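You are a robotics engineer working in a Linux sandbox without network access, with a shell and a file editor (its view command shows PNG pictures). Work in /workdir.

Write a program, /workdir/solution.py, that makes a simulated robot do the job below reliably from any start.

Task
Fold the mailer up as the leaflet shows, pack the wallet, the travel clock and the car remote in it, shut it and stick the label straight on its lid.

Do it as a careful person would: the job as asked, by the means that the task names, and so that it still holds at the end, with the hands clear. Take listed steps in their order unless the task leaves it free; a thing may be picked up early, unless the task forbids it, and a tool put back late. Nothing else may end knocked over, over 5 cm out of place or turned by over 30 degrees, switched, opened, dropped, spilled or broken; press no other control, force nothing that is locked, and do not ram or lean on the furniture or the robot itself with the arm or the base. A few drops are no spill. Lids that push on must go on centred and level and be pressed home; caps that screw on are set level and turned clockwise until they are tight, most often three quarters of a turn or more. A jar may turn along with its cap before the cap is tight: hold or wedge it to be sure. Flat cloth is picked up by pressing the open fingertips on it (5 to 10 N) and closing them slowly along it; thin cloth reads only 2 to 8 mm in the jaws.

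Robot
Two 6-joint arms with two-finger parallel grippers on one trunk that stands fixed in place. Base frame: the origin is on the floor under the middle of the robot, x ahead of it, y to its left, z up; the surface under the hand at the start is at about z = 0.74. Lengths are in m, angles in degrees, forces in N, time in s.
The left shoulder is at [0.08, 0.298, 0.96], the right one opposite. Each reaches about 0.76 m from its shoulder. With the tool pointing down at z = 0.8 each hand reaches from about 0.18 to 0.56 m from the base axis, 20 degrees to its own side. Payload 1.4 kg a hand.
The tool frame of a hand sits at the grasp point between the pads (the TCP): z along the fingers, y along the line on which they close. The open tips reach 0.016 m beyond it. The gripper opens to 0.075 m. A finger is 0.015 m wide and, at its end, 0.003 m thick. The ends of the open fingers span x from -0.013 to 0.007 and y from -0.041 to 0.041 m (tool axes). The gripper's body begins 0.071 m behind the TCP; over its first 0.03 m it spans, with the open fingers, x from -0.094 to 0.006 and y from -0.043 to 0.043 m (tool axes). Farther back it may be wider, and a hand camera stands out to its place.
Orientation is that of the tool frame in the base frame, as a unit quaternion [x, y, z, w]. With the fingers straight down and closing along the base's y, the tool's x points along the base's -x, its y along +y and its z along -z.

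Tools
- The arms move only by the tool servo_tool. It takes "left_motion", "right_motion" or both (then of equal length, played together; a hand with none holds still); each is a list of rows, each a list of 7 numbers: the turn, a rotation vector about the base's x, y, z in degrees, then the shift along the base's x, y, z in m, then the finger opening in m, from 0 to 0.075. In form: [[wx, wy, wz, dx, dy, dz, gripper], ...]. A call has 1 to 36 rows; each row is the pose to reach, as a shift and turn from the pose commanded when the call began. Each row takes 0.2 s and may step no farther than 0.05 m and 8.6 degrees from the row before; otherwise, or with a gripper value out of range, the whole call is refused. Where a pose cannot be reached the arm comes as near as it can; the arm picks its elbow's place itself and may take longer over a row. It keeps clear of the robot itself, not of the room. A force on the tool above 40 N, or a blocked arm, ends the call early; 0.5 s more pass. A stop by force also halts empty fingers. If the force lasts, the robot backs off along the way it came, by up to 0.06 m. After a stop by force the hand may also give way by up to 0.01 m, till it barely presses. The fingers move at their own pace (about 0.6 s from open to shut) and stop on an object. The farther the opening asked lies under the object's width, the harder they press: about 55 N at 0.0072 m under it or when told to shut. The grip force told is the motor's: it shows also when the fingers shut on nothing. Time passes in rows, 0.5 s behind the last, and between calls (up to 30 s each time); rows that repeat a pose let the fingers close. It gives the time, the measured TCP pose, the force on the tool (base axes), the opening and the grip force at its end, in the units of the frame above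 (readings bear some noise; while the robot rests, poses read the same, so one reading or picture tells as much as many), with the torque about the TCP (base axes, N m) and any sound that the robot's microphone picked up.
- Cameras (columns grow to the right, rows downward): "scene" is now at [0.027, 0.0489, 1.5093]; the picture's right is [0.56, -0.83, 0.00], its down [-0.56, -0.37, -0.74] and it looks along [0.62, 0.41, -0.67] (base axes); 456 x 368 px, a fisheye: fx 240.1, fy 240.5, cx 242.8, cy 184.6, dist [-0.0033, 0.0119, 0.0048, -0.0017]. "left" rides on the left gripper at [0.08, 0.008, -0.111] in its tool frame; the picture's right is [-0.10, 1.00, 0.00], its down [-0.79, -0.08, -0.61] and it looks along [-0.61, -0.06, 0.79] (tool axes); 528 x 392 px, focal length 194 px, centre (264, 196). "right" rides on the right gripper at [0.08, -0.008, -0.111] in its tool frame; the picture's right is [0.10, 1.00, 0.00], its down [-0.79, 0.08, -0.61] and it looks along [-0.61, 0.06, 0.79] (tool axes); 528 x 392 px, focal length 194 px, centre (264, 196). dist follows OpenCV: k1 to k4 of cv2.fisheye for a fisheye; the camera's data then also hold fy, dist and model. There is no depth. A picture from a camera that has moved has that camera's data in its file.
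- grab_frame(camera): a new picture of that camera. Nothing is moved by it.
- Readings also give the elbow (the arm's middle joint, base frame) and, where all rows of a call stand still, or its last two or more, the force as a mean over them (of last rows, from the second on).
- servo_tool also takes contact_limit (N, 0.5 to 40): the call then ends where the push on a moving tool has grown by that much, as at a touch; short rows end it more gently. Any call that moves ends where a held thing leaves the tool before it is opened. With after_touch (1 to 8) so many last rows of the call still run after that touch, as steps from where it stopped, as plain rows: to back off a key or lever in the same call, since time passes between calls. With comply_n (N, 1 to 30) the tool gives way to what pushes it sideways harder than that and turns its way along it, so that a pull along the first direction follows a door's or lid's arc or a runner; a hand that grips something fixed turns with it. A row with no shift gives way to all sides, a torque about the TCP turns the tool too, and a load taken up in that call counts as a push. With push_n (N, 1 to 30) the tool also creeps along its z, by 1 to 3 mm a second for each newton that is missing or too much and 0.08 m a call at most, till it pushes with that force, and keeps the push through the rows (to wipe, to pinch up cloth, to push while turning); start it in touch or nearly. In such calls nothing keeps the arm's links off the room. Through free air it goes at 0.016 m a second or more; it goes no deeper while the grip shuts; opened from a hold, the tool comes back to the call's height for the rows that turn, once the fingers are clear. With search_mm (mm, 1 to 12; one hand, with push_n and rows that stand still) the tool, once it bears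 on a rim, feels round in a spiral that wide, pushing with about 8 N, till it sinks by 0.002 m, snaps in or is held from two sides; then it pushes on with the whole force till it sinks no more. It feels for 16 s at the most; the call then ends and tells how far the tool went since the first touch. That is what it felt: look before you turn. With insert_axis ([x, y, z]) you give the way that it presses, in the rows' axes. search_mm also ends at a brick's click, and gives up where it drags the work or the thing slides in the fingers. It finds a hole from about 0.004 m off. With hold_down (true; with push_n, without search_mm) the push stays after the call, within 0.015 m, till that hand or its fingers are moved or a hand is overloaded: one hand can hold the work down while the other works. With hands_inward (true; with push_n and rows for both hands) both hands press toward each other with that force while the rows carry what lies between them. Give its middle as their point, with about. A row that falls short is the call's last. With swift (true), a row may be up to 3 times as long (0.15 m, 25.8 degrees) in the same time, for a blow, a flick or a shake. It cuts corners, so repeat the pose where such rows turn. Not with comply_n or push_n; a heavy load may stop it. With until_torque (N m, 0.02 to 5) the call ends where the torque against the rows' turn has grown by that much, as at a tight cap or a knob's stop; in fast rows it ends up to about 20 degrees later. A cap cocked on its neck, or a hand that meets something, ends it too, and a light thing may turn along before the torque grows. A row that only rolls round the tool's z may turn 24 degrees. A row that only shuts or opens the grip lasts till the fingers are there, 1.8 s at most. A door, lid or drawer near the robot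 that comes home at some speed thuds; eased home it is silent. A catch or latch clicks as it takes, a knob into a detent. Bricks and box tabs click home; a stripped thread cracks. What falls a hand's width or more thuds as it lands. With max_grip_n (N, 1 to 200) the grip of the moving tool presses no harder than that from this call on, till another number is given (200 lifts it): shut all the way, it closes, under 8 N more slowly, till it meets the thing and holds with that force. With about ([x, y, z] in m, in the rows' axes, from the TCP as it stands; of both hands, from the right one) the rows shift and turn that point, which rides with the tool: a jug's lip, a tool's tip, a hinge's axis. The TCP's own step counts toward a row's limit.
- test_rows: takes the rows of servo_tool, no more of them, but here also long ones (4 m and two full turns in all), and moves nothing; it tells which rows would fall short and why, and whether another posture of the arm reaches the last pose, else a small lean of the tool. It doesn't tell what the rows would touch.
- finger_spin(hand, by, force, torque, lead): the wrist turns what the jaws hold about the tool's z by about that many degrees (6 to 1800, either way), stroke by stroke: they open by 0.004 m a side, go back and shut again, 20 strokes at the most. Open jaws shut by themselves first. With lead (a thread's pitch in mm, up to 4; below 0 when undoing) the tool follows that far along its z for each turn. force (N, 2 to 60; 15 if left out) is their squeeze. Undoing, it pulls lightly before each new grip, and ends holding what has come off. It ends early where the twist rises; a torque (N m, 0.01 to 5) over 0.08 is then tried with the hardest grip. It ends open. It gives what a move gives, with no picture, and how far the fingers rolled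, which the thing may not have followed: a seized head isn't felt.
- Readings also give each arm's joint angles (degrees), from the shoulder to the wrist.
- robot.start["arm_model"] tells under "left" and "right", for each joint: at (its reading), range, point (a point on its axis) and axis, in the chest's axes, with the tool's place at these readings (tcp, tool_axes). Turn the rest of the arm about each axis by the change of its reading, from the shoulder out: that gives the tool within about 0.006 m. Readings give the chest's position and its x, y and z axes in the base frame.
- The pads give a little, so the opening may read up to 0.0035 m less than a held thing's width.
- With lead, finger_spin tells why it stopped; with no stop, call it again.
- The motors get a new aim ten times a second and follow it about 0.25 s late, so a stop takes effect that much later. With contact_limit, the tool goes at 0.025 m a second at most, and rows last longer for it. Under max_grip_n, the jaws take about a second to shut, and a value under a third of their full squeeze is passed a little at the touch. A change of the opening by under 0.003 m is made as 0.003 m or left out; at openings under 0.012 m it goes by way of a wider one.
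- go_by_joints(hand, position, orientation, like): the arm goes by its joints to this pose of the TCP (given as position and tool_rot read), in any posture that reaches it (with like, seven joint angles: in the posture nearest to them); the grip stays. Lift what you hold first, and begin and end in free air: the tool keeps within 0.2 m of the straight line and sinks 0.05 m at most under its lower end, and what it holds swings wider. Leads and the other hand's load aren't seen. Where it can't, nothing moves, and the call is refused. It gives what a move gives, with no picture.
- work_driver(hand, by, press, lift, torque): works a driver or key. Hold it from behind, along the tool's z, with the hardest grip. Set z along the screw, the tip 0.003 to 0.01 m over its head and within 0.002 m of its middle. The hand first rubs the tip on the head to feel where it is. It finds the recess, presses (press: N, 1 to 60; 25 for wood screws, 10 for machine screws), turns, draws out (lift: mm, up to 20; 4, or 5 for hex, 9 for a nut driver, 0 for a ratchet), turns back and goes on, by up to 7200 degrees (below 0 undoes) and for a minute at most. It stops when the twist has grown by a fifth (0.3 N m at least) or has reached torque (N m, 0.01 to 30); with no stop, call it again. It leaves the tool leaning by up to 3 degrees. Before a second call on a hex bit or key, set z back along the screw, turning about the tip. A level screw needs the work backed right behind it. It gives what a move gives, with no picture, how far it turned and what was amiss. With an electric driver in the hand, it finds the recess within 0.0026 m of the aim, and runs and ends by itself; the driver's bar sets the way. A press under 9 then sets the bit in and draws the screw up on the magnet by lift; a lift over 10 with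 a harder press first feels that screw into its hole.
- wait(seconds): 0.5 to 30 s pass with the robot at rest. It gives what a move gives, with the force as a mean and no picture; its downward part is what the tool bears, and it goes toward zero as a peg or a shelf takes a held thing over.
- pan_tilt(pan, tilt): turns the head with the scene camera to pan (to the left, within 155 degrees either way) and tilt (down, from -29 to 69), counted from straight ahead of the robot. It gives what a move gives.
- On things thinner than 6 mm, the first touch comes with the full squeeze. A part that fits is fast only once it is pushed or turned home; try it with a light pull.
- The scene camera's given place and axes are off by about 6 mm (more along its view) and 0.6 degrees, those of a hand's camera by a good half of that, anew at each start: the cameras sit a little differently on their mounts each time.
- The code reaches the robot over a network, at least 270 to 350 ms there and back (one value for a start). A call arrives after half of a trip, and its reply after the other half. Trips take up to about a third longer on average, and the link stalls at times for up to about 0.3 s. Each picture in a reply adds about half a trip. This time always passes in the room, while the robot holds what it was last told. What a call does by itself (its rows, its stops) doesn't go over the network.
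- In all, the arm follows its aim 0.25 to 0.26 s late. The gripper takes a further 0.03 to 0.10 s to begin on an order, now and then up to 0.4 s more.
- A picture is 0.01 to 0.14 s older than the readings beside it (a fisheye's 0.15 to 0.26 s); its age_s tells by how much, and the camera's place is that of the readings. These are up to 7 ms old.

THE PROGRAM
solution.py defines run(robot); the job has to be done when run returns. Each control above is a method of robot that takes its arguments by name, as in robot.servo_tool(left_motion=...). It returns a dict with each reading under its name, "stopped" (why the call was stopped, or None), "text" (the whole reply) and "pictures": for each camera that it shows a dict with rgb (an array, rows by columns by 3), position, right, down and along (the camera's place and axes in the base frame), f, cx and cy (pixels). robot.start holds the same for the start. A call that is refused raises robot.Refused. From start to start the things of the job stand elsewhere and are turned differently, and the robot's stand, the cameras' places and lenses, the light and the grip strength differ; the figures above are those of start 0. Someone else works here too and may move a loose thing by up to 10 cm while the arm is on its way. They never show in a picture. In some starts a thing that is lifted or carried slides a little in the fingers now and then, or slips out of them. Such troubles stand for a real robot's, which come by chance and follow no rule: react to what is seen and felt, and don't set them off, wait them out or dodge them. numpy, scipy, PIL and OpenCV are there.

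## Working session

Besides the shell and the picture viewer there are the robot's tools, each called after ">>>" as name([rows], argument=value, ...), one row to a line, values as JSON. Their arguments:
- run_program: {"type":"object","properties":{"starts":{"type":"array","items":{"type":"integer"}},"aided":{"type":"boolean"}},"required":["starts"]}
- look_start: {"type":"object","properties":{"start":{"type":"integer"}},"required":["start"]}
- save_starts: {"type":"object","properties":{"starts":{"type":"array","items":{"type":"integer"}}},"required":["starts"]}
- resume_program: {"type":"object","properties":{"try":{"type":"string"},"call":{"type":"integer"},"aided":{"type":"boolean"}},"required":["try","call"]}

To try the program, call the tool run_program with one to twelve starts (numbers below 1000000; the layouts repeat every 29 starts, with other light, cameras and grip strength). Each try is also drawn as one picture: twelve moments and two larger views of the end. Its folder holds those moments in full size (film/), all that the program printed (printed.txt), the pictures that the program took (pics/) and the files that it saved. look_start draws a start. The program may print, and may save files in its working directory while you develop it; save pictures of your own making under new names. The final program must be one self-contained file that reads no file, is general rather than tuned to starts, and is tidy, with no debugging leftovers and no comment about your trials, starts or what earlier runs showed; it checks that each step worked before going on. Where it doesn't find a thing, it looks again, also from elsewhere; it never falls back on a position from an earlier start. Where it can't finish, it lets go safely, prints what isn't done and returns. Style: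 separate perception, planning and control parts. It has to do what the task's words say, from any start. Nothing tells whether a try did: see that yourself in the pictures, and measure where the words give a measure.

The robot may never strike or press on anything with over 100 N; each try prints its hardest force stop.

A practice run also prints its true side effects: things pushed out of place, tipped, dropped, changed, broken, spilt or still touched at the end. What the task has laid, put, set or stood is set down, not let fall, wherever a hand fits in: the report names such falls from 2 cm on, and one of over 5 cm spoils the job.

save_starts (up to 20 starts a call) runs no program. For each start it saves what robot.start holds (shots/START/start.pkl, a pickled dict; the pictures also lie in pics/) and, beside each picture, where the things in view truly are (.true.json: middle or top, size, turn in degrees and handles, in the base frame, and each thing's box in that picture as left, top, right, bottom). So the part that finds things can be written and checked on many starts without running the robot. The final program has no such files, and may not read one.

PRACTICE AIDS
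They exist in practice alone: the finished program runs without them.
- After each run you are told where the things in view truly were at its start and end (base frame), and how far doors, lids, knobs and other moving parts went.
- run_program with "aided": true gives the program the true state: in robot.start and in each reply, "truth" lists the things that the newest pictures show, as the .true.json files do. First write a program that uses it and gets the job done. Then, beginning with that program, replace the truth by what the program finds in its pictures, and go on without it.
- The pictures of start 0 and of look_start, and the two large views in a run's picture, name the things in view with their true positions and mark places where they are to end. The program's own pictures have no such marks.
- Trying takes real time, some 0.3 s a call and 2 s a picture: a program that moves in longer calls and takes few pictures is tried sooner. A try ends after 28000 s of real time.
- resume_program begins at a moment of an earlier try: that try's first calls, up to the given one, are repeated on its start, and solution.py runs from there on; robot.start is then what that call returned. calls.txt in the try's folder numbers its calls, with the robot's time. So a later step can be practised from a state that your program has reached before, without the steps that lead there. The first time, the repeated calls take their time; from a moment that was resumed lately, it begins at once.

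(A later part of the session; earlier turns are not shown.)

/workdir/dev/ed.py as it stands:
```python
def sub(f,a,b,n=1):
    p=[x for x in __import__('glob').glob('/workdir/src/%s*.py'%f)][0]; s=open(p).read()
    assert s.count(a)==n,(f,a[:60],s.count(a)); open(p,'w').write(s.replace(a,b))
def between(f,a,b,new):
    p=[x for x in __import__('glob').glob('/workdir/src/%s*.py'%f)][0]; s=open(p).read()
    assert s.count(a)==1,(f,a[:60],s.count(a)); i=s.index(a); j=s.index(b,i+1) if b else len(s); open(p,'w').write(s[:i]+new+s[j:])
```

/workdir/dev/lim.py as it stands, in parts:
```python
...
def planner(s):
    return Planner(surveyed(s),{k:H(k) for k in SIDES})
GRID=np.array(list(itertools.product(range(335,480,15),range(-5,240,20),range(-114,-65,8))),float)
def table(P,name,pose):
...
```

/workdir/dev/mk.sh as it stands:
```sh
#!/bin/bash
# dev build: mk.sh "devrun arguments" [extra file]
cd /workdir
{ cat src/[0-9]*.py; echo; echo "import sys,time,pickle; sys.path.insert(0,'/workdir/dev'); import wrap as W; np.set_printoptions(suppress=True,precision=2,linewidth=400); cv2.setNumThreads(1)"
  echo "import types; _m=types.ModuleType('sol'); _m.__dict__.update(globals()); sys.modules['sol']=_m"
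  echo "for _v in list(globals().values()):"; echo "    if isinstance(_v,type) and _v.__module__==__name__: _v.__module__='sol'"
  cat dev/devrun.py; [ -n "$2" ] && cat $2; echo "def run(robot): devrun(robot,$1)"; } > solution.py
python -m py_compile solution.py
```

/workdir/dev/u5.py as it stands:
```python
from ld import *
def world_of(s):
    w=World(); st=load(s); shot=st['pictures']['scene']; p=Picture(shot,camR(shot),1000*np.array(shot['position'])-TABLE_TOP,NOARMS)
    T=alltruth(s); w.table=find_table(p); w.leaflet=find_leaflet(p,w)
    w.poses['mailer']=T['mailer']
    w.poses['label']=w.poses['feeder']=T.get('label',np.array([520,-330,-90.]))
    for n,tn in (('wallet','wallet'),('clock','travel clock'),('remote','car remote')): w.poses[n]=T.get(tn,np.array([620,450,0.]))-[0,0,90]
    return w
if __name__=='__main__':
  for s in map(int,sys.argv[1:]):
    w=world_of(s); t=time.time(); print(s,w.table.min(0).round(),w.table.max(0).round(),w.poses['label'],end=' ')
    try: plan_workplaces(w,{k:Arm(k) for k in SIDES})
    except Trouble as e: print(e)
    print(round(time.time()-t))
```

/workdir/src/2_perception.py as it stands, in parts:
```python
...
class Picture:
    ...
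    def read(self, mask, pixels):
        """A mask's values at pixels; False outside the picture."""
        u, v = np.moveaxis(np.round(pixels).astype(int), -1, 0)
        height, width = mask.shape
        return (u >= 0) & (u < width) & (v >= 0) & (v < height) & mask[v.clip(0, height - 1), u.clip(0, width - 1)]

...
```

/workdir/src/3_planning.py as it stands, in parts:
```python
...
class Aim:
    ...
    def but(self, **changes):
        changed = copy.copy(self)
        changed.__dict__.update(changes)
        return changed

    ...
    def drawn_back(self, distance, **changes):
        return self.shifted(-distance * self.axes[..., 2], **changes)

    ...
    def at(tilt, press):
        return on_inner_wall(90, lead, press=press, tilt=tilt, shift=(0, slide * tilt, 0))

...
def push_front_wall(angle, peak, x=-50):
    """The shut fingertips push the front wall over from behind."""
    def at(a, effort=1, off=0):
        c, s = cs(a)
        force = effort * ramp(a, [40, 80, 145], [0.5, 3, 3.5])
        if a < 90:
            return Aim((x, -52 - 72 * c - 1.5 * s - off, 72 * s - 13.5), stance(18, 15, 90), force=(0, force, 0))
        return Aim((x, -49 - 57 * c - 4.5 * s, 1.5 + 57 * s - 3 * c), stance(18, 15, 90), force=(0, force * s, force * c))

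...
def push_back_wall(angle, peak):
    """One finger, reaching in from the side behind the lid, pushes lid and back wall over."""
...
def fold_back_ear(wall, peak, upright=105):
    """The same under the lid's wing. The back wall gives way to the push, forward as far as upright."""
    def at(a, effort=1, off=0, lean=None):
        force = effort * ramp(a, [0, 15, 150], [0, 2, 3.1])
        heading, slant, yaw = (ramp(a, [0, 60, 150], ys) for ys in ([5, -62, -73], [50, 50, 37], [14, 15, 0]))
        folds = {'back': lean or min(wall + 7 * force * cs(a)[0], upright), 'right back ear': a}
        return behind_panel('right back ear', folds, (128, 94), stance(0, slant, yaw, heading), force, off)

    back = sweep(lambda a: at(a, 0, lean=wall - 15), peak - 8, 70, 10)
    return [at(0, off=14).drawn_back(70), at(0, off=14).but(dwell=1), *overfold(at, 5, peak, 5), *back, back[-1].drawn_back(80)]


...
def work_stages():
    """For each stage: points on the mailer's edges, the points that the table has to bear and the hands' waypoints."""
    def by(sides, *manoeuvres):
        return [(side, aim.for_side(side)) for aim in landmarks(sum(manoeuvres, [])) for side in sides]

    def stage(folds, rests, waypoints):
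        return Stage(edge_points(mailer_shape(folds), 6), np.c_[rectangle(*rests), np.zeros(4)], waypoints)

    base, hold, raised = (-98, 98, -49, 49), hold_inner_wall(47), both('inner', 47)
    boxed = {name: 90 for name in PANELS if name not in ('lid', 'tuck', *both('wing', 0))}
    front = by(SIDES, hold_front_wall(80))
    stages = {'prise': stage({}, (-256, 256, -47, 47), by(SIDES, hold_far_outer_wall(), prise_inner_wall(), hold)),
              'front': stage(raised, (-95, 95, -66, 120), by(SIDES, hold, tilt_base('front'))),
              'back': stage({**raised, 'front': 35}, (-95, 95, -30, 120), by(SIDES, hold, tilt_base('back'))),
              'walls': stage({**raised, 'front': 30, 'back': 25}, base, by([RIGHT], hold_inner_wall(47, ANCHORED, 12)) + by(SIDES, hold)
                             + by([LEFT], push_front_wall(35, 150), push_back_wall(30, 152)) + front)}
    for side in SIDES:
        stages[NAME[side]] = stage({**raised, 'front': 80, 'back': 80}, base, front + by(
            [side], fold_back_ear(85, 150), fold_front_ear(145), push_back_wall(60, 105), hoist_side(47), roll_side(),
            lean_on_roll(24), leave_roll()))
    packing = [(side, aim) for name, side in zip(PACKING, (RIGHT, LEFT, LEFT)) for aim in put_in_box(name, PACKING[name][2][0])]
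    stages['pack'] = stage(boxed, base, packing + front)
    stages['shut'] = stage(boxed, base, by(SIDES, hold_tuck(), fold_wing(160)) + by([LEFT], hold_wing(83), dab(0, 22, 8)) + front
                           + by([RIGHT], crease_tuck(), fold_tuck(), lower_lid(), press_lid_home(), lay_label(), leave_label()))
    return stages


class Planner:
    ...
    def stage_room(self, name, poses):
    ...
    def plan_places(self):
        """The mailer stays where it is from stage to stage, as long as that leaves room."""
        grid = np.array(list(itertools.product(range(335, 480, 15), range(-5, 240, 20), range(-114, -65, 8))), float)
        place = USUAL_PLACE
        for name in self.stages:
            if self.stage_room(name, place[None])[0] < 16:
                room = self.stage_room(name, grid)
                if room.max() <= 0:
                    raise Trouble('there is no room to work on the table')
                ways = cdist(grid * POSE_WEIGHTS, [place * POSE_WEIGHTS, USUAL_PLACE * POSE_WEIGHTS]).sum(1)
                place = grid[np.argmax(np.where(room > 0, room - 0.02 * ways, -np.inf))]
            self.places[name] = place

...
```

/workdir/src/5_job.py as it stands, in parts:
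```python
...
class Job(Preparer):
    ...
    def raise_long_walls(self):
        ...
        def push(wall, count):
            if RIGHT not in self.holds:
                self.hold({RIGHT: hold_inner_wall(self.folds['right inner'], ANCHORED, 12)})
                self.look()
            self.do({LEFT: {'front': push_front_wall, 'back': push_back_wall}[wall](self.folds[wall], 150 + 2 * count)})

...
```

```bash
cd /workdir/dev; python - <<'EOF'
exec(open('/workdir/dev/ed.py').read())
sub(3,"range(-5, 240, 20)","range(-85, 240, 20)")
sub(3,"return [at(0, off=14).drawn_back(70), at(0, off=14).but(dwell=1)","return [at(0, off=14).drawn_back(50), at(0, off=14).but(dwell=1)")
sub(3,"push_front_wall(35, 150), push_back_wall(30, 152)","push_front_wall(35, 148), push_back_wall(30, 146)")
sub(5,"(self.folds[wall], 150 + 2 * count)","(self.folds[wall], 146 + 2 * count)")
EOF
sed -i 's/range(-5,240,20)/range(-85,240,20)/' lim.py
cat > /tmp/a.py <<'EOF'
import sys; sys.path.insert(0,'/workdir/dev')
from lim import *
for s in (0,2,6,7,8,11,17,18,20,23,24,25):
    P=planner(s); t=time.time()
    try: P.plan_places()
    except Trouble as e: print(s,e)
    print(s,f'{time.time()-t:.0f}s',' '.join(f'{k}:{",".join(str(int(x)) for x in v)}={P.stage_room(k,v[None])[0]:.0f}' for k,v in P.places.items()))
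EOF
python /tmp/a.py
```

```text
0 6s prise:350,135,-90=24 front:395,135,-98=24 back:395,135,-98=24 walls:395,115,-74=24 right:410,155,-90=11 left:410,75,-90=24 pack:425,55,-90=24 shut:425,15,-90=24
2 3s prise:410,35,-90=24 front:410,35,-90=24 back:410,35,-90=24 walls:395,-45,-90=24 right:395,-45,-90=16 left:395,-65,-98=24 pack:425,15,-90=24 shut:425,15,-90=24
6 4s prise:410,35,-90=24 front:410,35,-90=24 back:410,35,-90=24 walls:410,35,-90=24 right:395,75,-82=24 left:410,35,-90=24 pack:425,35,-90=24 shut:425,35,-90=22
7 4s prise:335,95,-90=24 front:395,175,-98=24 back:395,175,-98=21 walls:380,175,-74=11 right:365,135,-82=9 left:380,15,-98=24 pack:425,35,-90=24 shut:425,35,-90=22
8 1s prise:410,35,-90=24 front:410,35,-90=24 back:410,35,-90=24 walls:410,35,-90=22 right:410,35,-90=24 left:410,35,-90=24 pack:425,35,-90=24 shut:425,35,-90=22
11 6s prise:395,35,-82=24 front:395,35,-82=24 back:380,35,-82=24 walls:425,-25,-82=20 right:410,55,-90=24 left:395,-25,-98=24 pack:425,15,-90=24 shut:425,-25,-90=24
17 5s prise:365,55,-90=24 front:395,75,-98=24 back:395,75,-98=24 walls:380,55,-90=11 right:380,115,-82=24 left:410,15,-90=24 pack:425,15,-90=24 shut:425,15,-90=24
18 5s prise:335,115,-90=24 front:395,95,-98=24 back:395,95,-98=24 walls:410,75,-82=24 right:380,135,-82=24 left:410,35,-90=24 pack:425,35,-90=24 shut:425,35,-90=22
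20 4s prise:395,95,-90=24 front:395,95,-90=20 back:395,95,-90=24 walls:395,95,-90=19 right:380,135,-82=24 left:410,35,-90=24 pack:425,35,-90=24 shut:425,35,-90=22
23 5s prise:380,95,-90=24 front:395,95,-90=20 back:395,95,-90=24 walls:395,95,-90=19 right:380,135,-82=24 left:410,35,-90=24 pack:425,35,-90=24 shut:425,35,-90=22
24 4s prise:410,35,-90=24 front:410,35,-90=24 back:410,35,-90=24 walls:410,35,-90=24 right:410,75,-90=24 left:410,75,-90=24 pack:425,55,-90=24 shut:425,15,-90=24
25 1s prise:410,35,-90=24 front:410,35,-90=24 back:410,35,-90=24 walls:410,35,-90=24 right:410,35,-90=24 left:410,35,-90=24 pack:425,35,-90=24 shut:425,35,-90=22
```

```bash
cd /workdir; (python dev/mock.py 11 6 > /tmp/m1.txt 2>&1 &) ; python dev/mock.py 18 8; sleep 5; cat /tmp/m1.txt; dev/mk.sh "upto=7, aid=True, patience=3"
```

```text
18 8/0 82/1 108/5 188/0 384/1 524/1 666/1 743/2 781/1 820/1 896/0 968/0 1045/3 calls 242 drag rem>[ 293. -153.] rem>[417.  -3.] clo>[417.  63.] wal>[410.  29.]
    {'prise': (335, 115, -90), 'front': (395, 95, -98), 'back': (395, 95, -98), 'walls': (410, 75, -82), 'right': (380, 135, -82), 'pack': (425, 35, -90), 'shut': (425, 35, -90)} {'shut the lid:arms': 2, 'stick the labe:F7r': -5}
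8 9/0 92/1 182/3 262/0 428/1 563/1 698/1 738/1 780/6 817/4 893/0 965/0 1043/2 calls 237 wal>[476. 452.] drag drag drag rem>[417.  -3.] clo>[417.  63.] wal>[410.  29.]
    {'pack': (425, 35, -90), 'shut': (425, 35, -90)} {'shut the lid:arms': 2, 'stick the labe:F7r': -4}
11 9/0 99/1 165/8 245/0 437/1 578/1 719/1 781/2 818/0 856/1 956/1 1028/0 1105/1 calls 258 clo>[401. 373.] rem>[ 601. -224.] drag rem>[432. -23.] clo>[432.  43.] wal>[425.   9.]
    {'prise': (395, 35, -82), 'front': (395, 35, -82), 'back': (380, 35, -82), 'walls': (425, -25, -82), 'right': (410, 55, -90), 'left': (395, -25, -98), 'pack': (425, 15, -90), 'shut': (425, -25, -90)} {'shut the lid:arms': 3, 'stick the labe:F7r': -5}
6 11/0 91/1 204/6 283/0 450/1 589/1 729/1 766/0 805/4 842/1 918/0 990/0 1066/2 calls 247 wal>[376. 500.] rem>[ 401. -300.] drag drag drag rem>[417.  -3.] clo>[417.  63.] wal>[410.  29.]
    {'right': (395, 75, -82), 'pack': (425, 35, -90), 'shut': (425, 35, -90)} {'shut the lid:arms': 2, 'stick the labe:F7r': -4}
```

>>> run_program(starts=[11,6,18,8], aided=true)

```text
start 11: the program ran to its end; ended at 667 s after 260 calls; force stops 0; side effects: none; picture: runs/100_start11/film.png
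truly, at the start (base frame, m): mailer middle [0.388, 0.004, 0.741], turned -81.0 degrees; wallet middle [0.401, 0.49, 0.748], turned 153.0 degrees; mailer inside top [0.392, 0.005, 0.743], turned -81.0 degrees; travel clock middle [0.325, 0.33, 0.748], turned 50.0 degrees; car remote middle [0.535, -0.195, 0.748], turned 34.0 degrees; label middle [0.376, -0.354, 0.815], turned -106.0 degrees; mailer left inner wall middle [0.355, 0.213, 0.741], turned to -0.0 degrees (shut 90.0, open 0.0); mailer left wall top middle [0.361, 0.175, 0.741], turned to -0.0 degrees (shut 90.0, open 0.0); mailer left outer wall middle [0.367, 0.137, 0.741], turned to -0.0 degrees (shut 90.0, open 0.0); label feeder middle [0.422, -0.367, 0.777], turned -106.0 degrees; mailer left back ear middle [0.451, 0.133, 0.741], turned to 0.0 degrees (shut 90.0, open 0.0); mailer left front ear middle [0.288, 0.107, 0.741], turned to -0.0 degrees (shut 90.0, open 0.0); mailer left lid wing middle [0.534, 0.142, 0.741], turned to 0.0 degrees (shut 90.0, open 0.0); mailer back wall middle [0.471, 0.018, 0.741], turned to -0.0 degrees (shut 90.0, open 0.0); mailer front wall middle [0.305, -0.009, 0.741], turned to 0.0 degrees (shut 90.0, open 0.0); mailer lid middle [0.553, 0.031, 0.741], turned to -0.0 degrees (shut 90.0, open 0.0)
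truly, at the end (base frame, m): mailer middle [0.413, 0.051, 0.742], turned -93.0 degrees; wallet middle [0.401, 0.49, 0.748], turned 153.0 degrees; mailer inside top [0.417, 0.05, 0.743], turned -93.0 degrees; travel clock middle [0.394, 0.375, 0.748], turned 12.0 degrees; car remote middle [0.572, -0.275, 0.748], turned -28.0 degrees; label middle [0.376, -0.354, 0.815], turned -106.0 degrees; label feeder middle [0.422, -0.367, 0.777], turned -106.0 degrees; mailer left inner wall middle [0.423, 0.247, 0.769], turned to 52.4 degrees (shut 90.0, open 0.0); mailer left front ear middle [0.364, 0.17, 0.775], turned to -1.1 degrees (shut 90.0, open 0.0)
truly, parts that move: mailer left inner wall turns from 90 (shut) to 0 (open) degrees: -0 at the start, -0 to 86 on the way, 52.4 at the end; mailer left wall top turns from 90 (shut) to 0 (open) degrees: -0 at the start, -0 to 14.8 on the way, 0.6 at the end; mailer left outer wall turns from 90 (shut) to 0 (open) degrees: -0 at the start, -0.6 to 3.9 on the way, 0 at the end; mailer left back ear turns from 90 (shut) to 0 (open) degrees: 0 at the start, -1.2 to 0.1 on the way, -1.1 at the end; mailer left front ear turns from 90 (shut) to 0 (open) degrees: -0 at the start, -1.2 to 0.1 on the way, -1.1 at the end; mailer left lid wing turns from 90 (shut) to 0 (open) degrees: 0 at the start, 0 to 0.2 on the way, 0.2 at the end; mailer back wall turns from 90 (shut) to 0 (open) degrees: -0 at the start, -0 to 89 on the way, 77 at the end; mailer front wall turns from 90 (shut) to 0 (open) degrees: 0 at the start, 0 to 140.9 on the way, 81.3 at the end
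FAIL build the right side: Trouble('the right side does not latch') 667

start 6: the program ran to its end; ended at 467 s after 192 calls; force stops 0; side effects: none; picture: runs/100_start6/film.png
truly, at the start (base frame, m): mailer middle [0.422, 0.165, 0.741], turned 79.0 degrees; wallet middle [0.366, 0.442, 0.748], turned -65.0 degrees; mailer inside top [0.418, 0.166, 0.743], turned 79.0 degrees; travel clock middle [0.527, 0.546, 0.748], turned 0.0 degrees; car remote middle [0.346, -0.231, 0.748], turned -124.0 degrees; label middle [0.58, -0.202, 0.815], turned -108.0 degrees; mailer right back ear middle [0.364, 0.296, 0.741], turned to 0.0 degrees (shut 90.0, open 0.0); mailer right outer wall middle [0.448, 0.296, 0.741], turned to -0.0 degrees (shut 90.0, open 0.0); mailer right wall top middle [0.456, 0.334, 0.741], turned to -0.0 degrees (shut 90.0, open 0.0); mailer left back ear middle [0.318, 0.067, 0.741], turned to 0.0 degrees (shut 90.0, open 0.0); mailer right lid wing middle [0.281, 0.308, 0.741], turned to 0.0 degrees (shut 90.0, open 0.0); mailer left inner wall middle [0.38, -0.042, 0.741], turned to -0.0 degrees (shut 90.0, open 0.0); mailer left wall top middle [0.388, -0.005, 0.741], turned to -0.0 degrees (shut 90.0, open 0.0); mailer left lid wing middle [0.237, 0.087, 0.741], turned to 0.0 degrees (shut 90.0, open 0.0); mailer right inner wall middle [0.463, 0.372, 0.741], turned to -0.0 degrees (shut 90.0, open 0.0); mailer left outer wall middle [0.395, 0.034, 0.741], turned to -0.0 degrees (shut 90.0, open 0.0)
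truly, at the end (base frame, m): mailer middle [0.41, 0.02, 0.742], turned -50.0 degrees; wallet middle [0.37, 0.523, 0.748], turned -114.0 degrees; mailer inside top [0.413, 0.023, 0.743], turned -50.0 degrees; travel clock middle [0.527, 0.546, 0.748], turned 0.0 degrees; car remote middle [0.4, -0.297, 0.748], turned 179.0 degrees; label middle [0.58, -0.202, 0.815], turned -108.0 degrees; mailer left inner wall middle [0.274, 0.181, 0.742], turned to -0.0 degrees (shut 90.0, open 0.0)
truly, parts that move: mailer right back ear turns from 90 (shut) to 0 (open) degrees: 0 at the start, 0 to 0.1 on the way, 0.1 at the end; mailer right outer wall turns from 90 (shut) to 0 (open) degrees: -0 at the start, -0 to -0 on the way, 0 at the end; mailer right wall top turns from 90 (shut) to 0 (open) degrees: -0 at the start, -0 to -0 on the way, 0 at the end; mailer left back ear turns from 90 (shut) to 0 (open) degrees: 0 at the start, 0 to 0.1 on the way, 0.1 at the end; mailer right lid wing turns from 90 (shut) to 0 (open) degrees: 0 at the start, 0 to 0.1 on the way, 0.1 at the end; mailer left inner wall turns from 90 (shut) to 0 (open) degrees: -0 at the start, -0 to -0 on the way, -0 at the end; mailer left wall top turns from 90 (shut) to 0 (open) degrees: -0 at the start, -0 to -0 on the way, -0 at the end; mailer left lid wing turns from 90 (shut) to 0 (open) degrees: 0 at the start, 0 to 0.1 on the way, 0.1 at the end
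FAIL lay the blank straight: Trouble('the blank does not get to its place') 467

start 18: the program ran to its end; ended at 681 s after 262 calls; force stops 0; side effects: none; picture: runs/100_start18/film.png
truly, at the start (base frame, m): mailer middle [0.213, 0.166, 0.741], turned -82.0 degrees; wallet middle [0.336, 0.557, 0.748], turned -147.0 degrees; mailer inside top [0.217, 0.167, 0.743], turned -82.0 degrees; travel clock middle [0.358, 0.432, 0.748], turned 148.0 degrees; car remote middle [0.237, -0.195, 0.748], turned 115.0 degrees; label middle [0.378, -0.28, 0.815], turned -89.0 degrees; label feeder middle [0.426, -0.28, 0.777], turned -89.0 degrees; mailer left back ear middle [0.279, 0.293, 0.741], turned to 0.0 degrees (shut 90.0, open 0.0); mailer left outer wall middle [0.194, 0.299, 0.741], turned to -0.0 degrees (shut 90.0, open 0.0); mailer left wall top middle [0.189, 0.338, 0.741], turned to -0.0 degrees (shut 90.0, open 0.0); mailer left lid wing middle [0.362, 0.302, 0.741], turned to 0.0 degrees (shut 90.0, open 0.0); mailer back wall middle [0.297, 0.178, 0.741], turned to -0.0 degrees (shut 90.0, open 0.0); mailer left inner wall middle [0.183, 0.375, 0.741], turned to -0.0 degrees (shut 90.0, open 0.0); mailer lid middle [0.379, 0.19, 0.741], turned to -0.0 degrees (shut 90.0, open 0.0); mailer front wall middle [0.13, 0.155, 0.741], turned to -0.0 degrees (shut 90.0, open 0.0); mailer tuck flap middle [0.457, 0.201, 0.741], turned to -0.0 degrees (shut 90.0, open 0.0)
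truly, at the end (base frame, m): mailer middle [0.383, 0.154, 0.742], turned -75.0 degrees; wallet middle [0.336, 0.557, 0.748], turned -147.0 degrees; mailer inside top [0.387, 0.155, 0.743], turned -75.0 degrees; travel clock middle [0.358, 0.432, 0.748], turned 148.0 degrees; car remote middle [0.237, -0.195, 0.748], turned 115.0 degrees; label middle [0.378, -0.28, 0.815], turned -89.0 degrees; mailer left inner wall middle [0.332, 0.343, 0.77], turned to 54.4 degrees (shut 90.0, open 0.0); mailer left front ear middle [0.287, 0.248, 0.77], turned to -0.6 degrees (shut 90.0, open 0.0); mailer left lid wing middle [0.446, 0.287, 0.85], turned to 0.1 degrees (shut 90.0, open 0.0); mailer left outer wall middle [0.348, 0.283, 0.742], turned to -0.4 degrees (shut 90.0, open 0.0); mailer left back ear middle [0.414, 0.283, 0.773], turned to -1.1 degrees (shut 90.0, open 0.0); label feeder middle [0.426, -0.28, 0.777], turned -89.0 degrees; mailer tuck flap middle [0.505, 0.186, 0.924], turned to 0.7 degrees (shut 90.0, open 0.0)
truly, parts that move: mailer left back ear turns from 90 (shut) to 0 (open) degrees: 0 at the start, -1.2 to 0 on the way, -1.1 at the end; mailer left outer wall turns from 90 (shut) to 0 (open) degrees: -0 at the start, -1 to 4.2 on the way, -0.4 at the end; mailer left wall top turns from 90 (shut) to 0 (open) degrees: -0 at the start, -0 to 15 on the way, 0.7 at the end; mailer left lid wing turns from 90 (shut) to 0 (open) degrees: 0 at the start, 0 to 0.1 on the way, 0.1 at the end; mailer back wall turns from 90 (shut) to 0 (open) degrees: -0 at the start, -0 to 76.5 on the way, 66.3 at the end; mailer left inner wall turns from 90 (shut) to 0 (open) degrees: -0 at the start, -0 to 88.3 on the way, 54.4 at the end; mailer lid turns from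 90 (shut) to 0 (open) degrees: -0 at the start, -0 to 15.6 on the way, 1.2 at the end; mailer front wall turns from 90 (shut) to 0 (open) degrees: -0 at the start, -0 to 141.8 on the way, 55.9 at the end
FAIL build the right side: Trouble('the right front ear panel does not stay folded') 681

start 8: the program ran to its end; ended at 688 s after 251 calls; force stops 0; side effects: none; picture: runs/100_start8/film.png
truly, at the start (base frame, m): mailer middle [0.549, 0.127, 0.741], turned 106.0 degrees; wallet middle [0.487, 0.422, 0.748], turned 128.0 degrees; mailer inside top [0.545, 0.126, 0.743], turned 106.0 degrees; travel clock middle [0.615, 0.419, 0.748], turned -116.0 degrees; car remote middle [0.494, -0.431, 0.748], turned -71.0 degrees; label middle [0.647, -0.343, 0.815], turned -76.0 degrees; mailer right lid wing middle [0.357, 0.188, 0.741], turned to 0.0 degrees (shut 90.0, open 0.0); mailer tuck flap middle [0.312, 0.057, 0.741], turned to -0.0 degrees (shut 90.0, open 0.0); mailer lid middle [0.388, 0.079, 0.741], turned to -0.0 degrees (shut 90.0, open 0.0); mailer right back ear middle [0.436, 0.215, 0.741], turned to 0.0 degrees (shut 90.0, open 0.0); mailer back wall middle [0.467, 0.103, 0.741], turned to -0.0 degrees (shut 90.0, open 0.0); mailer left lid wing middle [0.421, -0.029, 0.741], turned to 0.0 degrees (shut 90.0, open 0.0); mailer right outer wall middle [0.511, 0.255, 0.741], turned to -0.0 degrees (shut 90.0, open 0.0); mailer right wall top middle [0.5, 0.293, 0.741], turned to -0.0 degrees (shut 90.0, open 0.0); mailer left back ear middle [0.502, -0.008, 0.741], turned to 0.0 degrees (shut 90.0, open 0.0); mailer right inner wall middle [0.489, 0.329, 0.741], turned to -0.0 degrees (shut 90.0, open 0.0)
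truly, at the end (base frame, m): mailer middle [0.385, 0.05, 0.742], turned -83.0 degrees; wallet middle [0.486, 0.457, 0.748], turned -160.0 degrees; mailer inside top [0.389, 0.051, 0.743], turned -83.0 degrees; travel clock middle [0.615, 0.419, 0.748], turned -116.0 degrees; car remote middle [0.494, -0.431, 0.748], turned -71.0 degrees; label middle [0.647, -0.343, 0.815], turned -76.0 degrees; mailer left inner wall middle [0.359, 0.246, 0.769], turned to 53.2 degrees (shut 90.0, open 0.0); mailer left lid wing middle [0.427, 0.169, 0.857], turned to 0.0 degrees (shut 90.0, open 0.0); mailer left front ear middle [0.292, 0.156, 0.759], turned to 0.0 degrees (shut 90.0, open 0.0)
truly, parts that move: mailer right lid wing turns from 90 (shut) to 0 (open) degrees: 0 at the start, 0 to 0.2 on the way, 0.2 at the end; mailer tuck flap turns from 90 (shut) to 0 (open) degrees: -0 at the start, -0 to 3 on the way, 1.5 at the end; mailer lid turns from 90 (shut) to 0 (open) degrees: -0 at the start, -0.1 to 46.2 on the way, 23.7 at the end; mailer right back ear turns from 90 (shut) to 0 (open) degrees: 0 at the start, -7.6 to 0.2 on the way, -1.3 at the end; mailer back wall turns from 90 (shut) to 0 (open) degrees: -0 at the start, -0 to 77.3 on the way, 76.5 at the end; mailer left lid wing turns from 90 (shut) to 0 (open) degrees: 0 at the start, 0 to 0.1 on the way, 0 at the end; mailer right outer wall turns from 90 (shut) to 0 (open) degrees: -0 at the start, -3.4 to 4.7 on the way, 0.1 at the end; mailer right wall top turns from 90 (shut) to 0 (open) degrees: -0 at the start, -5.5 to 15 on the way, 1.2 at the end
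FAIL raise the long walls: Trouble('the back panel does not stay folded') 688
```

```bash
cd /workdir; for s in 11 6; do echo "=== $s"; cut -c1-260 runs/100_start$s/dev.txt | grep -v "^ *[0-9]* *[0-9]* cal"; done
```

```text
=== 11
  2     2 == 0 find the things
  7    11 == 1 measure the arms
 60   114 gauge [-2.4  0.6 -0.2]
 60   114 == 2 lay the blank straight
 60   114 > put_aside clock
 63   126 close clock True scene err [3.9 5.3 0.1] err [ 1.4 -0.3  0.5]
 65   132 > carry clock -1 [401. 376.   6.] w 49.1
 69   143 > put_aside remote
 72   149 close remote True scene err [-3.4 -4.   6.2] err [-0.9 -1.1  2.1]
 74   155 > carry remote 1 [ 573. -276.    6.] w 33.3
 78   168 > drag_stroke [386.   5. -81.] [395.  35. -82.]
 86   191 look [] [394.  31. -82.] moved [-1. -4. -0.] true  | est  | err [ 1.5 -0.9  0.1]  sh 0.97 0.1s 
 86   191 places {'prise': (395, 35, -82), 'front': (395, 35, -82), 'back': (395, 35, -82), 'walls': (425, -25, -82), 'right': (410, 55, -90), 'left': (380, -25, -98), 'pack': (425, 15, -90), 'shut': (425, -25, -90)}
 86   191 == 3 raise the inner walls
 89   191 look [] [394.  31. -82.] moved [-1.  1. -0.] true  | est  | err [ 1.5 -0.9  0.1]  sh 0.97 0.1s 
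100   231 look ['right inner'] [395.  30. -82.] moved [-0. -0. -0.] true rt=3 ri=45 | est  | err [ 0.4 -1.1  0.1]  sh 0.96 0.1s 
111   270 look ['left inner'] [395.  30. -82.] moved [-0.  1. -0.] true li=47 rt=3 ri=45 | est  | err [ 0.7 -0.6  0.2]  sh 0.96 0.1s 
111   270 == 4 raise the long walls
126   321 look ['front'] [397.  31. -82.] moved [ 1.  2. -0.] true li=53 ri=72 | est fr=36 | err [-0.3 -1.3  0. ]  sh 0.80 0.1s 
141   376 look ['back'] [396.  31. -82.] moved [-1.  1. -0.] true li=53 ri=72 | est ba=28 fr=35 | err [0.3 0.1 0.3]  sh 0.81 0.1s 
151   402 look [] [425. -22. -81.] moved [-0.  3.  1.] true li=53 ri=71 | est fr=37 ba=27 | err [-1.3 -0.6 -0.5]  sh 0.80 0.1s 
154   420    trim [1.3] > [1.3] F 1.3>1.3 li=14 rbe=-3 ri=71 > li=14 rbe=-3 ri=71
159   430 look ['back'] [424. -22. -81.] moved [0. 1. 0.] true li=53 ri=71 | est ba=70 fr=36 | err [ 0.  -1.  -0.4]  sh 0.79 0.2s 
163   445    trim [2.3] > [-1.9] F 1.3>1.6 li=15 rbe=-4 ri=71 > li=15 rbe=-6 ri=71
168   455 look ['back'] [424. -22. -81.] moved [-0.  1.  0.] true li=53 ri=71 | est li=4 ba=78 fr=36 | err [-0.6 -1.6 -0.5]  sh 0.79 0.1s 
174   475    trim [5.1] > [1.2] F 3.5>6.9 ba=78 fr=137 li=3 ri=71 rfe=-3 > ba=78 fr=141 li=3 ri=71 rfe=-9
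179   483 look ['front'] [427. -22. -82.] moved [ 4.  3. -1.] true li=52 ri=71 | est li=3 ba=78 fr=80 | err [ 1.7 -0.2 -0.2]  sh 0.79 0.1s 
184   493 look ['right inner'] [426. -23. -82.] moved [-3. -1.  0.] true li=52 rt=3 ri=51 | est li=5 ba=76 fr=81 | err [ 0.4 -0.8  0. ]  sh 0.91 0.1s 
184   493 == 5 build the right side
192   511 look [] [411.  55. -90.] moved [ 1. -0. -0.] true li=52 ba=77 fr=89 li=3 ri=51 | est  | err [-0.1 -0.   0.1]  sh 0.81 0.1s 
195   527    trim [0.6] > [0.6] F 3.1>3.1 ba=51 fr=89 rbe=141 rt=3 ri=51 > ba=51 fr=89 rbe=141 rt=3 ri=51
200   536 look ['right back ear'] [412.  56. -90.] moved [ 1.  1. -0.] true li=52 ba=58 fr=89 ri=51 | est rbe=75 | err [-0.3 -2.1  0.1]  sh 0.77 0.3s 
205   555    trim [-8.8] > [-1.6] F 2.8>0.4 ba=58 fr=89 rbe=73 ri=51 rfe=158 > ba=58 fr=89 rbe=73 ri=51 rfe=147
210   563 look ['right front ear'] [412.  56. -90.] moved [ 0.  2. -0.] true li=52 ba=58 fr=89 ri=51 rfe=85 | est rbe=74 | err [-0.1 -2.1  0.2] rfe=-76 sh 0.81 0.1s 
212   574    NOTE the left forearm leant on something, up to 8 N 
213   575    NOTE the left forearm leant on something, up to 9 N 
214   577    NOTE the left forearm leant on something, up to 8 N 
215   578    NOTE the left forearm leant on something, up to 8 N 
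215   578    trim [33.] > [31.4] F 1.2>3.5 ba=89 fr=89 li=3 tu=3 rfe=85 > ba=89 fr=89 li=3 tu=3 rfe=85
216   582    NOTE the left forearm leant on something, up to 9 N 
220   584 look ['back'] [408.  52. -93.] moved [-4. -2. -3.] true ba=79 fr=88 li=3 ri=51 rfe=85 | est li=51 rbe=73 | err [-1.4 -0.7  0.4] ri=4 sh 0.80 0.1s 
222   593    NOTE the left forearm leant on something, up to 11 N 
223   595    NOTE the left forearm leant on something, up to 12 N 
224   596    NOTE the left forearm leant on something, up to 10 N 
225   598    NOTE the left forearm leant on something, up to 10 N 
225   598    trim [47.3] > [46.9] F 1.2>3.5 ba=89 fr=89 li=3 tu=4 rfe=85 > ba=89 fr=89 li=3 tu=4 rfe=85
226   602    NOTE the left forearm leant on something, up to 11 N 
230   604 look ['back'] [409.  51. -93.] moved [ 2. -0. -0.] true ba=79 fr=88 li=3 ri=51 rfe=85 | est li=51 rbe=73 | err [-1.2 -0.6  0.5]  sh 0.83 0.1s 
232   613    NOTE the left forearm leant on something, up to 12 N 
233   615    NOTE the left forearm leant on something, up to 13 N 
234   616    NOTE the left forearm leant on something, up to 12 N 
235   618    NOTE the left forearm leant on something, up to 11 N 
235   618    trim [57.7] > [56.2] F 1.2>3.5 ba=89 fr=89 li=4 tu=4 rfe=85 > ba=89 fr=89 li=4 tu=4 rfe=85
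236   623    NOTE the left forearm leant on something, up to 12 N 
240   625 look ['back'] [409.  50. -92.] moved [ 1. -0.  1.] true ba=79 fr=88 li=3 ri=51 rfe=85 | est li=51 rbe=72 | err [-0.3  0.2 -0.3]  sh 0.80 0.1s 
242   634    NOTE the left forearm leant on something, up to 14 N 
243   636    NOTE the left forearm leant on something, up to 14 N 
244   637    NOTE the left forearm leant on something, up to 14 N 
245   639    NOTE the left forearm leant on something, up to 13 N 
245   639    trim [65.7] > [65.4] F 1.3>3.5 ba=89 fr=89 li=4 tu=4 rfe=85 > ba=89 fr=89 li=4 tu=4 rfe=85
246   644    NOTE the left forearm leant on something, up to 14 N 
250   646 look ['back'] [410.  50. -92.] moved [ 1. -0.  0.] true ba=79 fr=88 li=3 ri=51 rfe=85 | est li=49 rbe=73 | err [-1.2 -0.3 -0.3]  sh 0.82 0.1s 
250   646    INTERRUPTED the back panel does not stay folded
250   646 > back_off
255   654 look [] [411.  52. -93.] moved [ 2.  2. -1.] true li=52 rbe=73 rt=3 ri=51 rfe=85 | est li=3 ba=77 fr=81 | err [-0.4 -0.5  0. ]  sh 0.92 0.1s 
255   654 FAIL build the right side: Trouble('the right side does not latch') 
255   654 > back_off
258   654 end li=52 rbe=73 rt=3 ri=51 rfe=85
260   667 END FAIL build the right side: Trouble('the right side does not latch')
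=== 6
  2     2 == 0 find the things
  7    14 == 1 measure the arms
 72   126 gauge [-5.1 -2.3 -0.5]
 72   126 == 2 lay the blank straight
 72   126 > put_aside wallet
 75   136 close wallet True scene err [-2.9 -0.4 -0.1] err [-1.7  2.3  0.3]
 77   142 > carry wallet -1 [372. 530.   6.] w 49.0
 81   152 > put_aside remote
 84   158 close remote True scene err [4.6 3.1 1.8] err [3.4 0.5 1.6]
 86   164 > carry remote 1 [ 401. -300.    6.] w 33.1
 90   175 > drag_stroke [417. 163.  78.] [410.  35. -90.]
 98   200 look [] [417. 144.  63.] moved [ 6. 28. 47.] true  | est  | err [0.4 0.9 0.8]  sh 0.82 0.3s 
 98   200 > drag_stroke [417. 145.  64.] [410.  35. -90.]
106   224 look [] [417. 123.  49.] moved [ 6. 23. 47.] true  | est  | err [0.7 0.2 0.7]  sh 0.76 0.3s 
106   224 > drag_stroke [417. 123.  50.] [410.  35. -90.]
114   247 look [] [413. 104.  38.] moved [15. 21. 51.] true  | est  | err [ -57.7   20.  -111.1]  sh 0.21 0.3s LOST
114   247 > drag_stroke [413. 104.  38.] [410.  35. -90.]
122   270 look [] [413.  87.  26.] moved [16. 13. 52.] true  | est  | err [ -53.7   30.5 -110. ]  sh 0.21 0.3s LOST
122   270 > drag_stroke [413.  87.  26.] [410.  35. -90.]
130   292 look [] [412.  73.  16.] moved [17.  9. 54.] true  | est  | err [ -46.8   38.6 -110.3]  sh 0.19 0.3s LOST
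130   292 > drag_stroke [412.  73.  16.] [410.  35. -90.]
138   315 look [] [411.  58.   8.] moved [18.  2. 58.] true  | est  | err [ -39.3   48.  -111.5]  sh 0.20 0.3s LOST
138   315 > drag_stroke [411.  58.   8.] [410.  35. -90.]
146   338 look [] [415.  47.  -1.] moved [24. -4. 55.] true  | est  | err [ -32.5   52.8 -110.9]  sh 0.19 0.3s LOST
146   338 > drag_stroke [415.  47.  -1.] [410.  35. -90.]
154   361 look [] [406.  43. -10.] moved [ -4. -15.  54.] true  | est  | err [-75.5  45.8 -41.7]  sh 0.23 0.3s LOST
154   361 > drag_stroke [406.  43. -10.] [410.  35. -90.]
162   384 look [] [402.  34. -20.] moved [ -6. -18.  53.] true  | est  | err [-64.3  51.8 -40.1]  sh 0.24 0.3s LOST
162   384 > drag_stroke [402.  34. -20.] [410.  35. -90.]
170   408 look [] [405.  21. -33.] moved [ -2. -14.  53.] true  | est  | err [ 1.4 -0.9  0. ]  sh 0.82 0.3s 
170   408 > drag_stroke [406.  20. -32.] [410.  35. -90.]
179   432 look [] [408.  19. -39.] moved [ -2. -16.  51.] true  | est  | err [-36.   73.5 -39.5]  sh 0.16 0.3s LOST
179   432 > drag_stroke [408.  19. -39.] [410.  35. -90.]
187   455 look [] [404.  18. -51.] moved [ -6. -17.  39.] true  | est  | err [1.1 0.8 0.6]  sh 0.84 0.3s 
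187   455 FAIL lay the blank straight: Trouble('the blank does not get to its place') 
187   455 > back_off
190   455 end 
192   467 END FAIL lay the blank straight: Trouble('the blank does not get to its place')
```

```bash
cd /workdir; for s in 18 8; do echo "=== $s"; cut -c1-260 runs/100_start$s/dev.txt | grep -v "^ *[0-9]* *[0-9]* cal" | awk '/== 3/{p=1} p'; done
```

```text
=== 18
 84   169 == 3 raise the inner walls
 87   169 look [] [361. 116. -80.] moved [-1.  0.  1.] true  | est  | err [ 1.  -0.5 -0.7]  sh 0.96 0.1s 
 98   209 look ['right inner'] [362. 116. -80.] moved [-0.  0.  1.] true ri=48 | est  | err [ 0.2 -0.7 -0.5]  sh 0.96 0.1s 
109   247 look ['left inner'] [362. 116. -81.] moved [-0.  1. -0.] true li=46 ri=48 | est  | err [ 0.2 -0.1  0.3]  sh 0.95 0.1s 
109   247 == 4 raise the long walls
125   301 look ['front'] [394.  96. -98.] moved [-1.  1. -0.] true li=55 ri=72 | est fr=36 | err [ 0.6 -0.   0.3]  sh 0.83 0.1s 
140   355 look ['back'] [394.  97. -98.] moved [-1.  1. -0.] true li=55 ri=72 | est fr=36 ba=27 | err [0.5 0.4 0.3] ri=-4 sh 0.84 0.1s 
150   381 look [] [410.  78. -73.] moved [-0.  3.  1.] true li=55 ri=72 | est ba=27 fr=36 | err [-0.6 -0.  -0.4]  sh 0.83 0.1s 
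153   399    trim [1.8] > [1.8] F 1.3>1.3 li=13 rbe=-3 ri=72 > li=13 rbe=-3 ri=72
158   409 look ['back'] [409.  78. -73.] moved [-0.  0.  0.] true li=55 ri=72 | est fr=36 ba=69 | err [ 0.2 -0.8 -0.4]  sh 0.82 0.1s 
161   423    trim [-0.2] > [-0.2] F 1.3>1.3 li=16 rbe=-4 ri=71 > li=16 rbe=-4 ri=71
166   433 look ['back'] [409.  78. -73.] moved [-0.  1.  0.] true li=55 ri=71 | est fr=36 li=4 ba=76 | err [ 0.7  0.  -0.4]  sh 0.83 0.1s 
170   449    trim [6.1] > [1.6] F 3.5>7.9 ba=76 li=3 fr=138 rfe=-4 ri=72 lfe=-4 > ba=76 li=3 fr=142 rfe=-10 ri=72 lfe=-10
175   457 look ['front'] [411.  79. -74.] moved [ 1.  1. -1.] true li=55 ri=71 | est fr=79 li=3 ba=76 | err [ 0.3 -0.7 -0. ]  sh 0.82 0.1s 
180   468 look ['right inner'] [410.  77. -73.] moved [-1. -1.  1.] true li=55 ri=54 | est fr=79 li=4 ba=75 | err [ 0.2 -1.8 -0.5]  sh 0.92 0.1s 
180   468 == 5 build the right side
188   484 look [] [377. 118. -82.] moved [-3.  3. -0.] true ba=75 li=55 li=3 fr=90 ri=54 | est  | err [-1.2 -0.6  0.1]  sh 0.79 0.1s 
192   501    trim [3.4] > [0.8] F 3.1>5.9 ba=46 fr=90 rbe=133 ri=54 > ba=44 fr=90 rbe=132 ri=54
197   511 look ['right back ear'] [378. 121. -81.] moved [2. 4. 1.] true ba=56 li=55 fr=90 ri=54 | est rbe=63 li=3 | err [ 0.5 -2.1 -0.3]  sh 0.73 0.1s 
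197   511    INTERRUPTED the right hand cannot reach that far
197   511 > back_off
202   519 look ['right back ear'] [378. 121. -82.] moved [-1.  2. -1.] true li=55 rbe=64 ri=53 | est fr=95 ba=58 | err [ 0.5 -0.5  0.3]  sh 0.77 0.1s 
208   530 look [] [387. 116. -89.] moved [ 9. -4. -7.] true ba=64 li=54 fr=41 rbe=64 ri=53 | est li=17 | err [-60.  -19.8  11.7] ba=-5 fr=49 ri=5 sh 0.13 0.3s LOST
211   546    trim [-1.4] > [-1.4] F 3.1>3.1 ba=61 fr=38 rbe=80 ri=53 > ba=61 fr=38 rbe=80 ri=53
216   555 look ['right back ear'] [382. 135. -86.] moved [-5. 19.  3.] true ba=60 li=54 fr=42 rbe=74 ri=43 | est li=12 | err [ 9.5 -0.2  0.3] ba=20 li=-15 fr=-35 rbe=-13 ri=-10 sh 0.41 0.4s LOST
221   574    trim [-18.] > [-0.2] F 2.8>1.0 ba=64 fr=39 rbe=83 ri=42 > ba=64 fr=38 rbe=72 ri=42
226   582 look ['right front ear'] [386. 141. -82.] moved [4. 6. 4.] true ba=64 li=54 fr=38 rbe=71 ri=41 | est li=18 | err [ 8.5 -0.7 -0.4] ba=13 li=-10 fr=-32 ri=-8 sh 0.41 0.4s LOST
231   600    trim [-18.1] > [0.5] F 2.8>1.0 ba=67 fr=37 rbe=88 ri=45 > ba=67 fr=37 rbe=75 ri=45
236   609 look ['right front ear'] [390. 147. -79.] moved [4. 6. 3.] true ba=67 li=54 fr=37 rbe=74 ri=41 | est li=12 | err [ 7.1 -0.1  0.3] ba=16 li=-19 fr=-30 ri=-10 sh 0.40 0.5s LOST
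241   628    trim [-18.8] > [1.5] F 2.8>1.3 ba=67 fr=36 rbe=84 ri=41 > ba=67 fr=36 rbe=71 ri=42
246   636 look ['right front ear'] [392. 153. -75.] moved [2. 6. 4.] true ba=67 li=54 fr=36 rbe=71 ri=41 | est li=12 | err [ 7.7  0.4 -0.1] ba=15 li=-17 fr=-30 ri=-8 sh 0.40 0.5s LOST
251   655    trim [-18.9] > [1.4] F 2.8>1.2 ba=68 fr=36 rbe=87 ri=41 > ba=68 fr=36 rbe=75 ri=41
256   664 look ['right front ear'] [394. 160. -71.] moved [2. 7. 4.] true ba=68 li=54 fr=36 rbe=73 ri=41 | est li=12 | err [ 7.3  1.3 -0.3] ba=15 li=-21 fr=-30 rbe=-7 ri=-8 sh 0.40 0.4s LOST
256   664 FAIL build the right side: Trouble('the right front ear panel does not stay folded') 
256   664 > back_off
260   669 end ba=66 li=54 fr=56 rbe=73 ri=42
262   681 END FAIL build the right side: Trouble('the right front ear panel does not stay folded')
=== 8
149   364 == 3 raise the inner walls
153   368 look [] [422.  41. -98.] moved [-0. -1.  1.] true  | est  | err [ 0.2  0.3 -0.8]  sh 0.96 0.1s 
164   408 look ['right inner'] [422.  40. -98.] moved [-0. -1.  1.] true ri=46 | est  | err [ 0.2  1.5 -0.8]  sh 0.96 0.1s 
175   446 look ['left inner'] [422.  41. -98.] moved [-0. -1.  1.] true ri=46 li=48 | est  | err [ 0.9  0.8 -0.8]  sh 0.94 0.1s 
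175   446 == 4 raise the long walls
191   501 look ['front'] [411.  34. -89.] moved [ 1. -1.  1.] true ri=72 li=54 | est fr=35 | err [ 0.8  2.5 -0.7]  sh 0.85 0.1s 
206   557 look ['back'] [411.  34. -89.] moved [-1. -2.  1.] true ri=72 li=54 | est ba=28 fr=35 | err [ 0.1  2.6 -0.6]  sh 0.86 0.1s 
207   561    INTERRUPTED the left hand cannot reach that far
207   561 > back_off
213   572 look ['back'] [406.  42. -93.] moved [-5.  5. -3.] true ri=53 li=54 fr=36 | est li=30 ba=10 | err [ 0.1  2.7 -2.4] ri=19 li=4 fr=15 sh 0.14 0.5s LOST
218   583 look [] [382.  32. -85.] moved [-24. -10.   8.] true rt=-4 ri=78 li=53 | est li=24 ba=10 fr=66 | err [-2.8  3.  -0.8] rt=4 sh 0.41 0.3s LOST
222   606    trim [8.7] > [0.4] F 1.3>2.7 rbe=-7 rt=-6 ri=79 fr=36 > rbe=-8 rt=-6 ri=79 fr=36
227   616 look ['back'] [379.  31. -84.] moved [-0. -4.  2.] true ro=-3 rt=-5 ri=79 li=53 | est li=15 ba=59 fr=61 | err [ 1.9  1.7 -0.4] ri=5 sh 0.58 0.4s LOST
231   634    trim [3.9] > [1.8] F 1.3>1.9 li=44 rbe=-5 ro=-3 rt=-4 ri=78 fr=35 > li=44 rbe=-6 ro=-3 rt=-4 ri=78 fr=33
236   644 look ['back'] [379.  31. -84.] moved [-2. -2.  0.] true ro=-3 rt=-4 ri=79 li=53 | est li=17 ba=64 fr=56 | err [ 4.4  1.8 -0.5] ri=4 sh 0.55 0.4s LOST
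240   661    trim [3.3] > [1.9] F 1.3>1.9 tu=3 li=46 rbe=-5 rt=-4 ri=78 fr=30 > tu=3 li=46 rbe=-6 rt=-4 ri=78 fr=29
245   671 look ['back'] [380.  32. -85.] moved [ 1.  1. -1.] true rt=-4 ri=78 li=53 | est li=19 ba=65 fr=52 | err [3.7 1.5 0.2] ri=5 sh 0.52 0.4s LOST
245   671 FAIL raise the long walls: Trouble('the back panel does not stay folded') 
245   671 > back_off
249   677 end ri=52 li=53
251   688 END FAIL raise the long walls: Trouble('the back panel does not stay folded')
```

```bash
cd /workdir/dev; cat looks.py; python looks.py 100 11 "(210,)"
```

```text
from ld import *
def looks(run,start):
    """(call, data, pictures) for every look"""
    L=logof(run,start); G=[(i,k['camera'],r['pictures'][k['camera']]) for i,n,k,r in L if n=='grab_frame']; out=[]
    for i,n,k,d in L:
        if n=='mark' and k=='look':
            shots=[g for g in G if g[0]<=i][-len(d['places']):]
            out.append((i,d,lambda d=d,shots=shots:[Picture(s[2],a,o,d['arms'],t) for s,(a,o,t) in zip(shots,d['places'])]))
    return out
def wire(p,shape,im,scale,col=(255,255,0)):
    for solid,R,t in shape:
        P=solid.points[::1]@R.T+t; P=P[(P-p.origin)@p.axes[:,2]>20]
        for a in p.project(P): cv2.circle(im,tuple((((a+.5)*scale-.5)*8).astype(int)),3,col,-1,cv2.LINE_AA,3)
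    return im
def crop(p,im,pose,scale,size):
    c=p.project(to_world(pose,[[0,30,50]]))[0]*scale; c=np.clip(c,0,im.shape[1::-1]).astype(int); w,h=size
    return np.pad(im,((h//2,h//2),(w//2,w//2),(0,0)))[c[1]:c[1]+h,c[0]:c[0]+w]
def show(run,start,calls,scale=1.6,size=(400,340),mode='sil'):
    ims=[];lab=[]
    for i,d,ps in looks(run,start):
        if i in calls:
            pose,F=d['got']; shape=moved(mailer_shape(F),*frame(pose)); print(i,{k:round(float(v)) for k,v in F.items() if abs(v)>3})
            for p in ps():
                im=cv2.resize(np.clip(p.rgb,0,255).astype(np.uint8),None,fx=scale,fy=scale,interpolation=cv2.INTER_CUBIC)
                im=overlay(p,shape,scale,im=im) if mode=='sil' else wire(p,shape,im,scale) if mode=='wire' else im
                ims.append(crop(p,im,pose,scale,size)); lab.append(i)
    sheet(ims,'/workdir/v/a.png',3,1,lab)
if __name__=='__main__': show(int(sys.argv[1]),int(sys.argv[2]),eval(sys.argv[3]),**eval('dict(%s)'%(sys.argv[4] if len(sys.argv)>4 else '')))
210 {'front': 90, 'back': 56, 'lid': 5, 'right front ear': 9, 'right back ear': 74, 'right inner': 54, 'left inner': 49}
```

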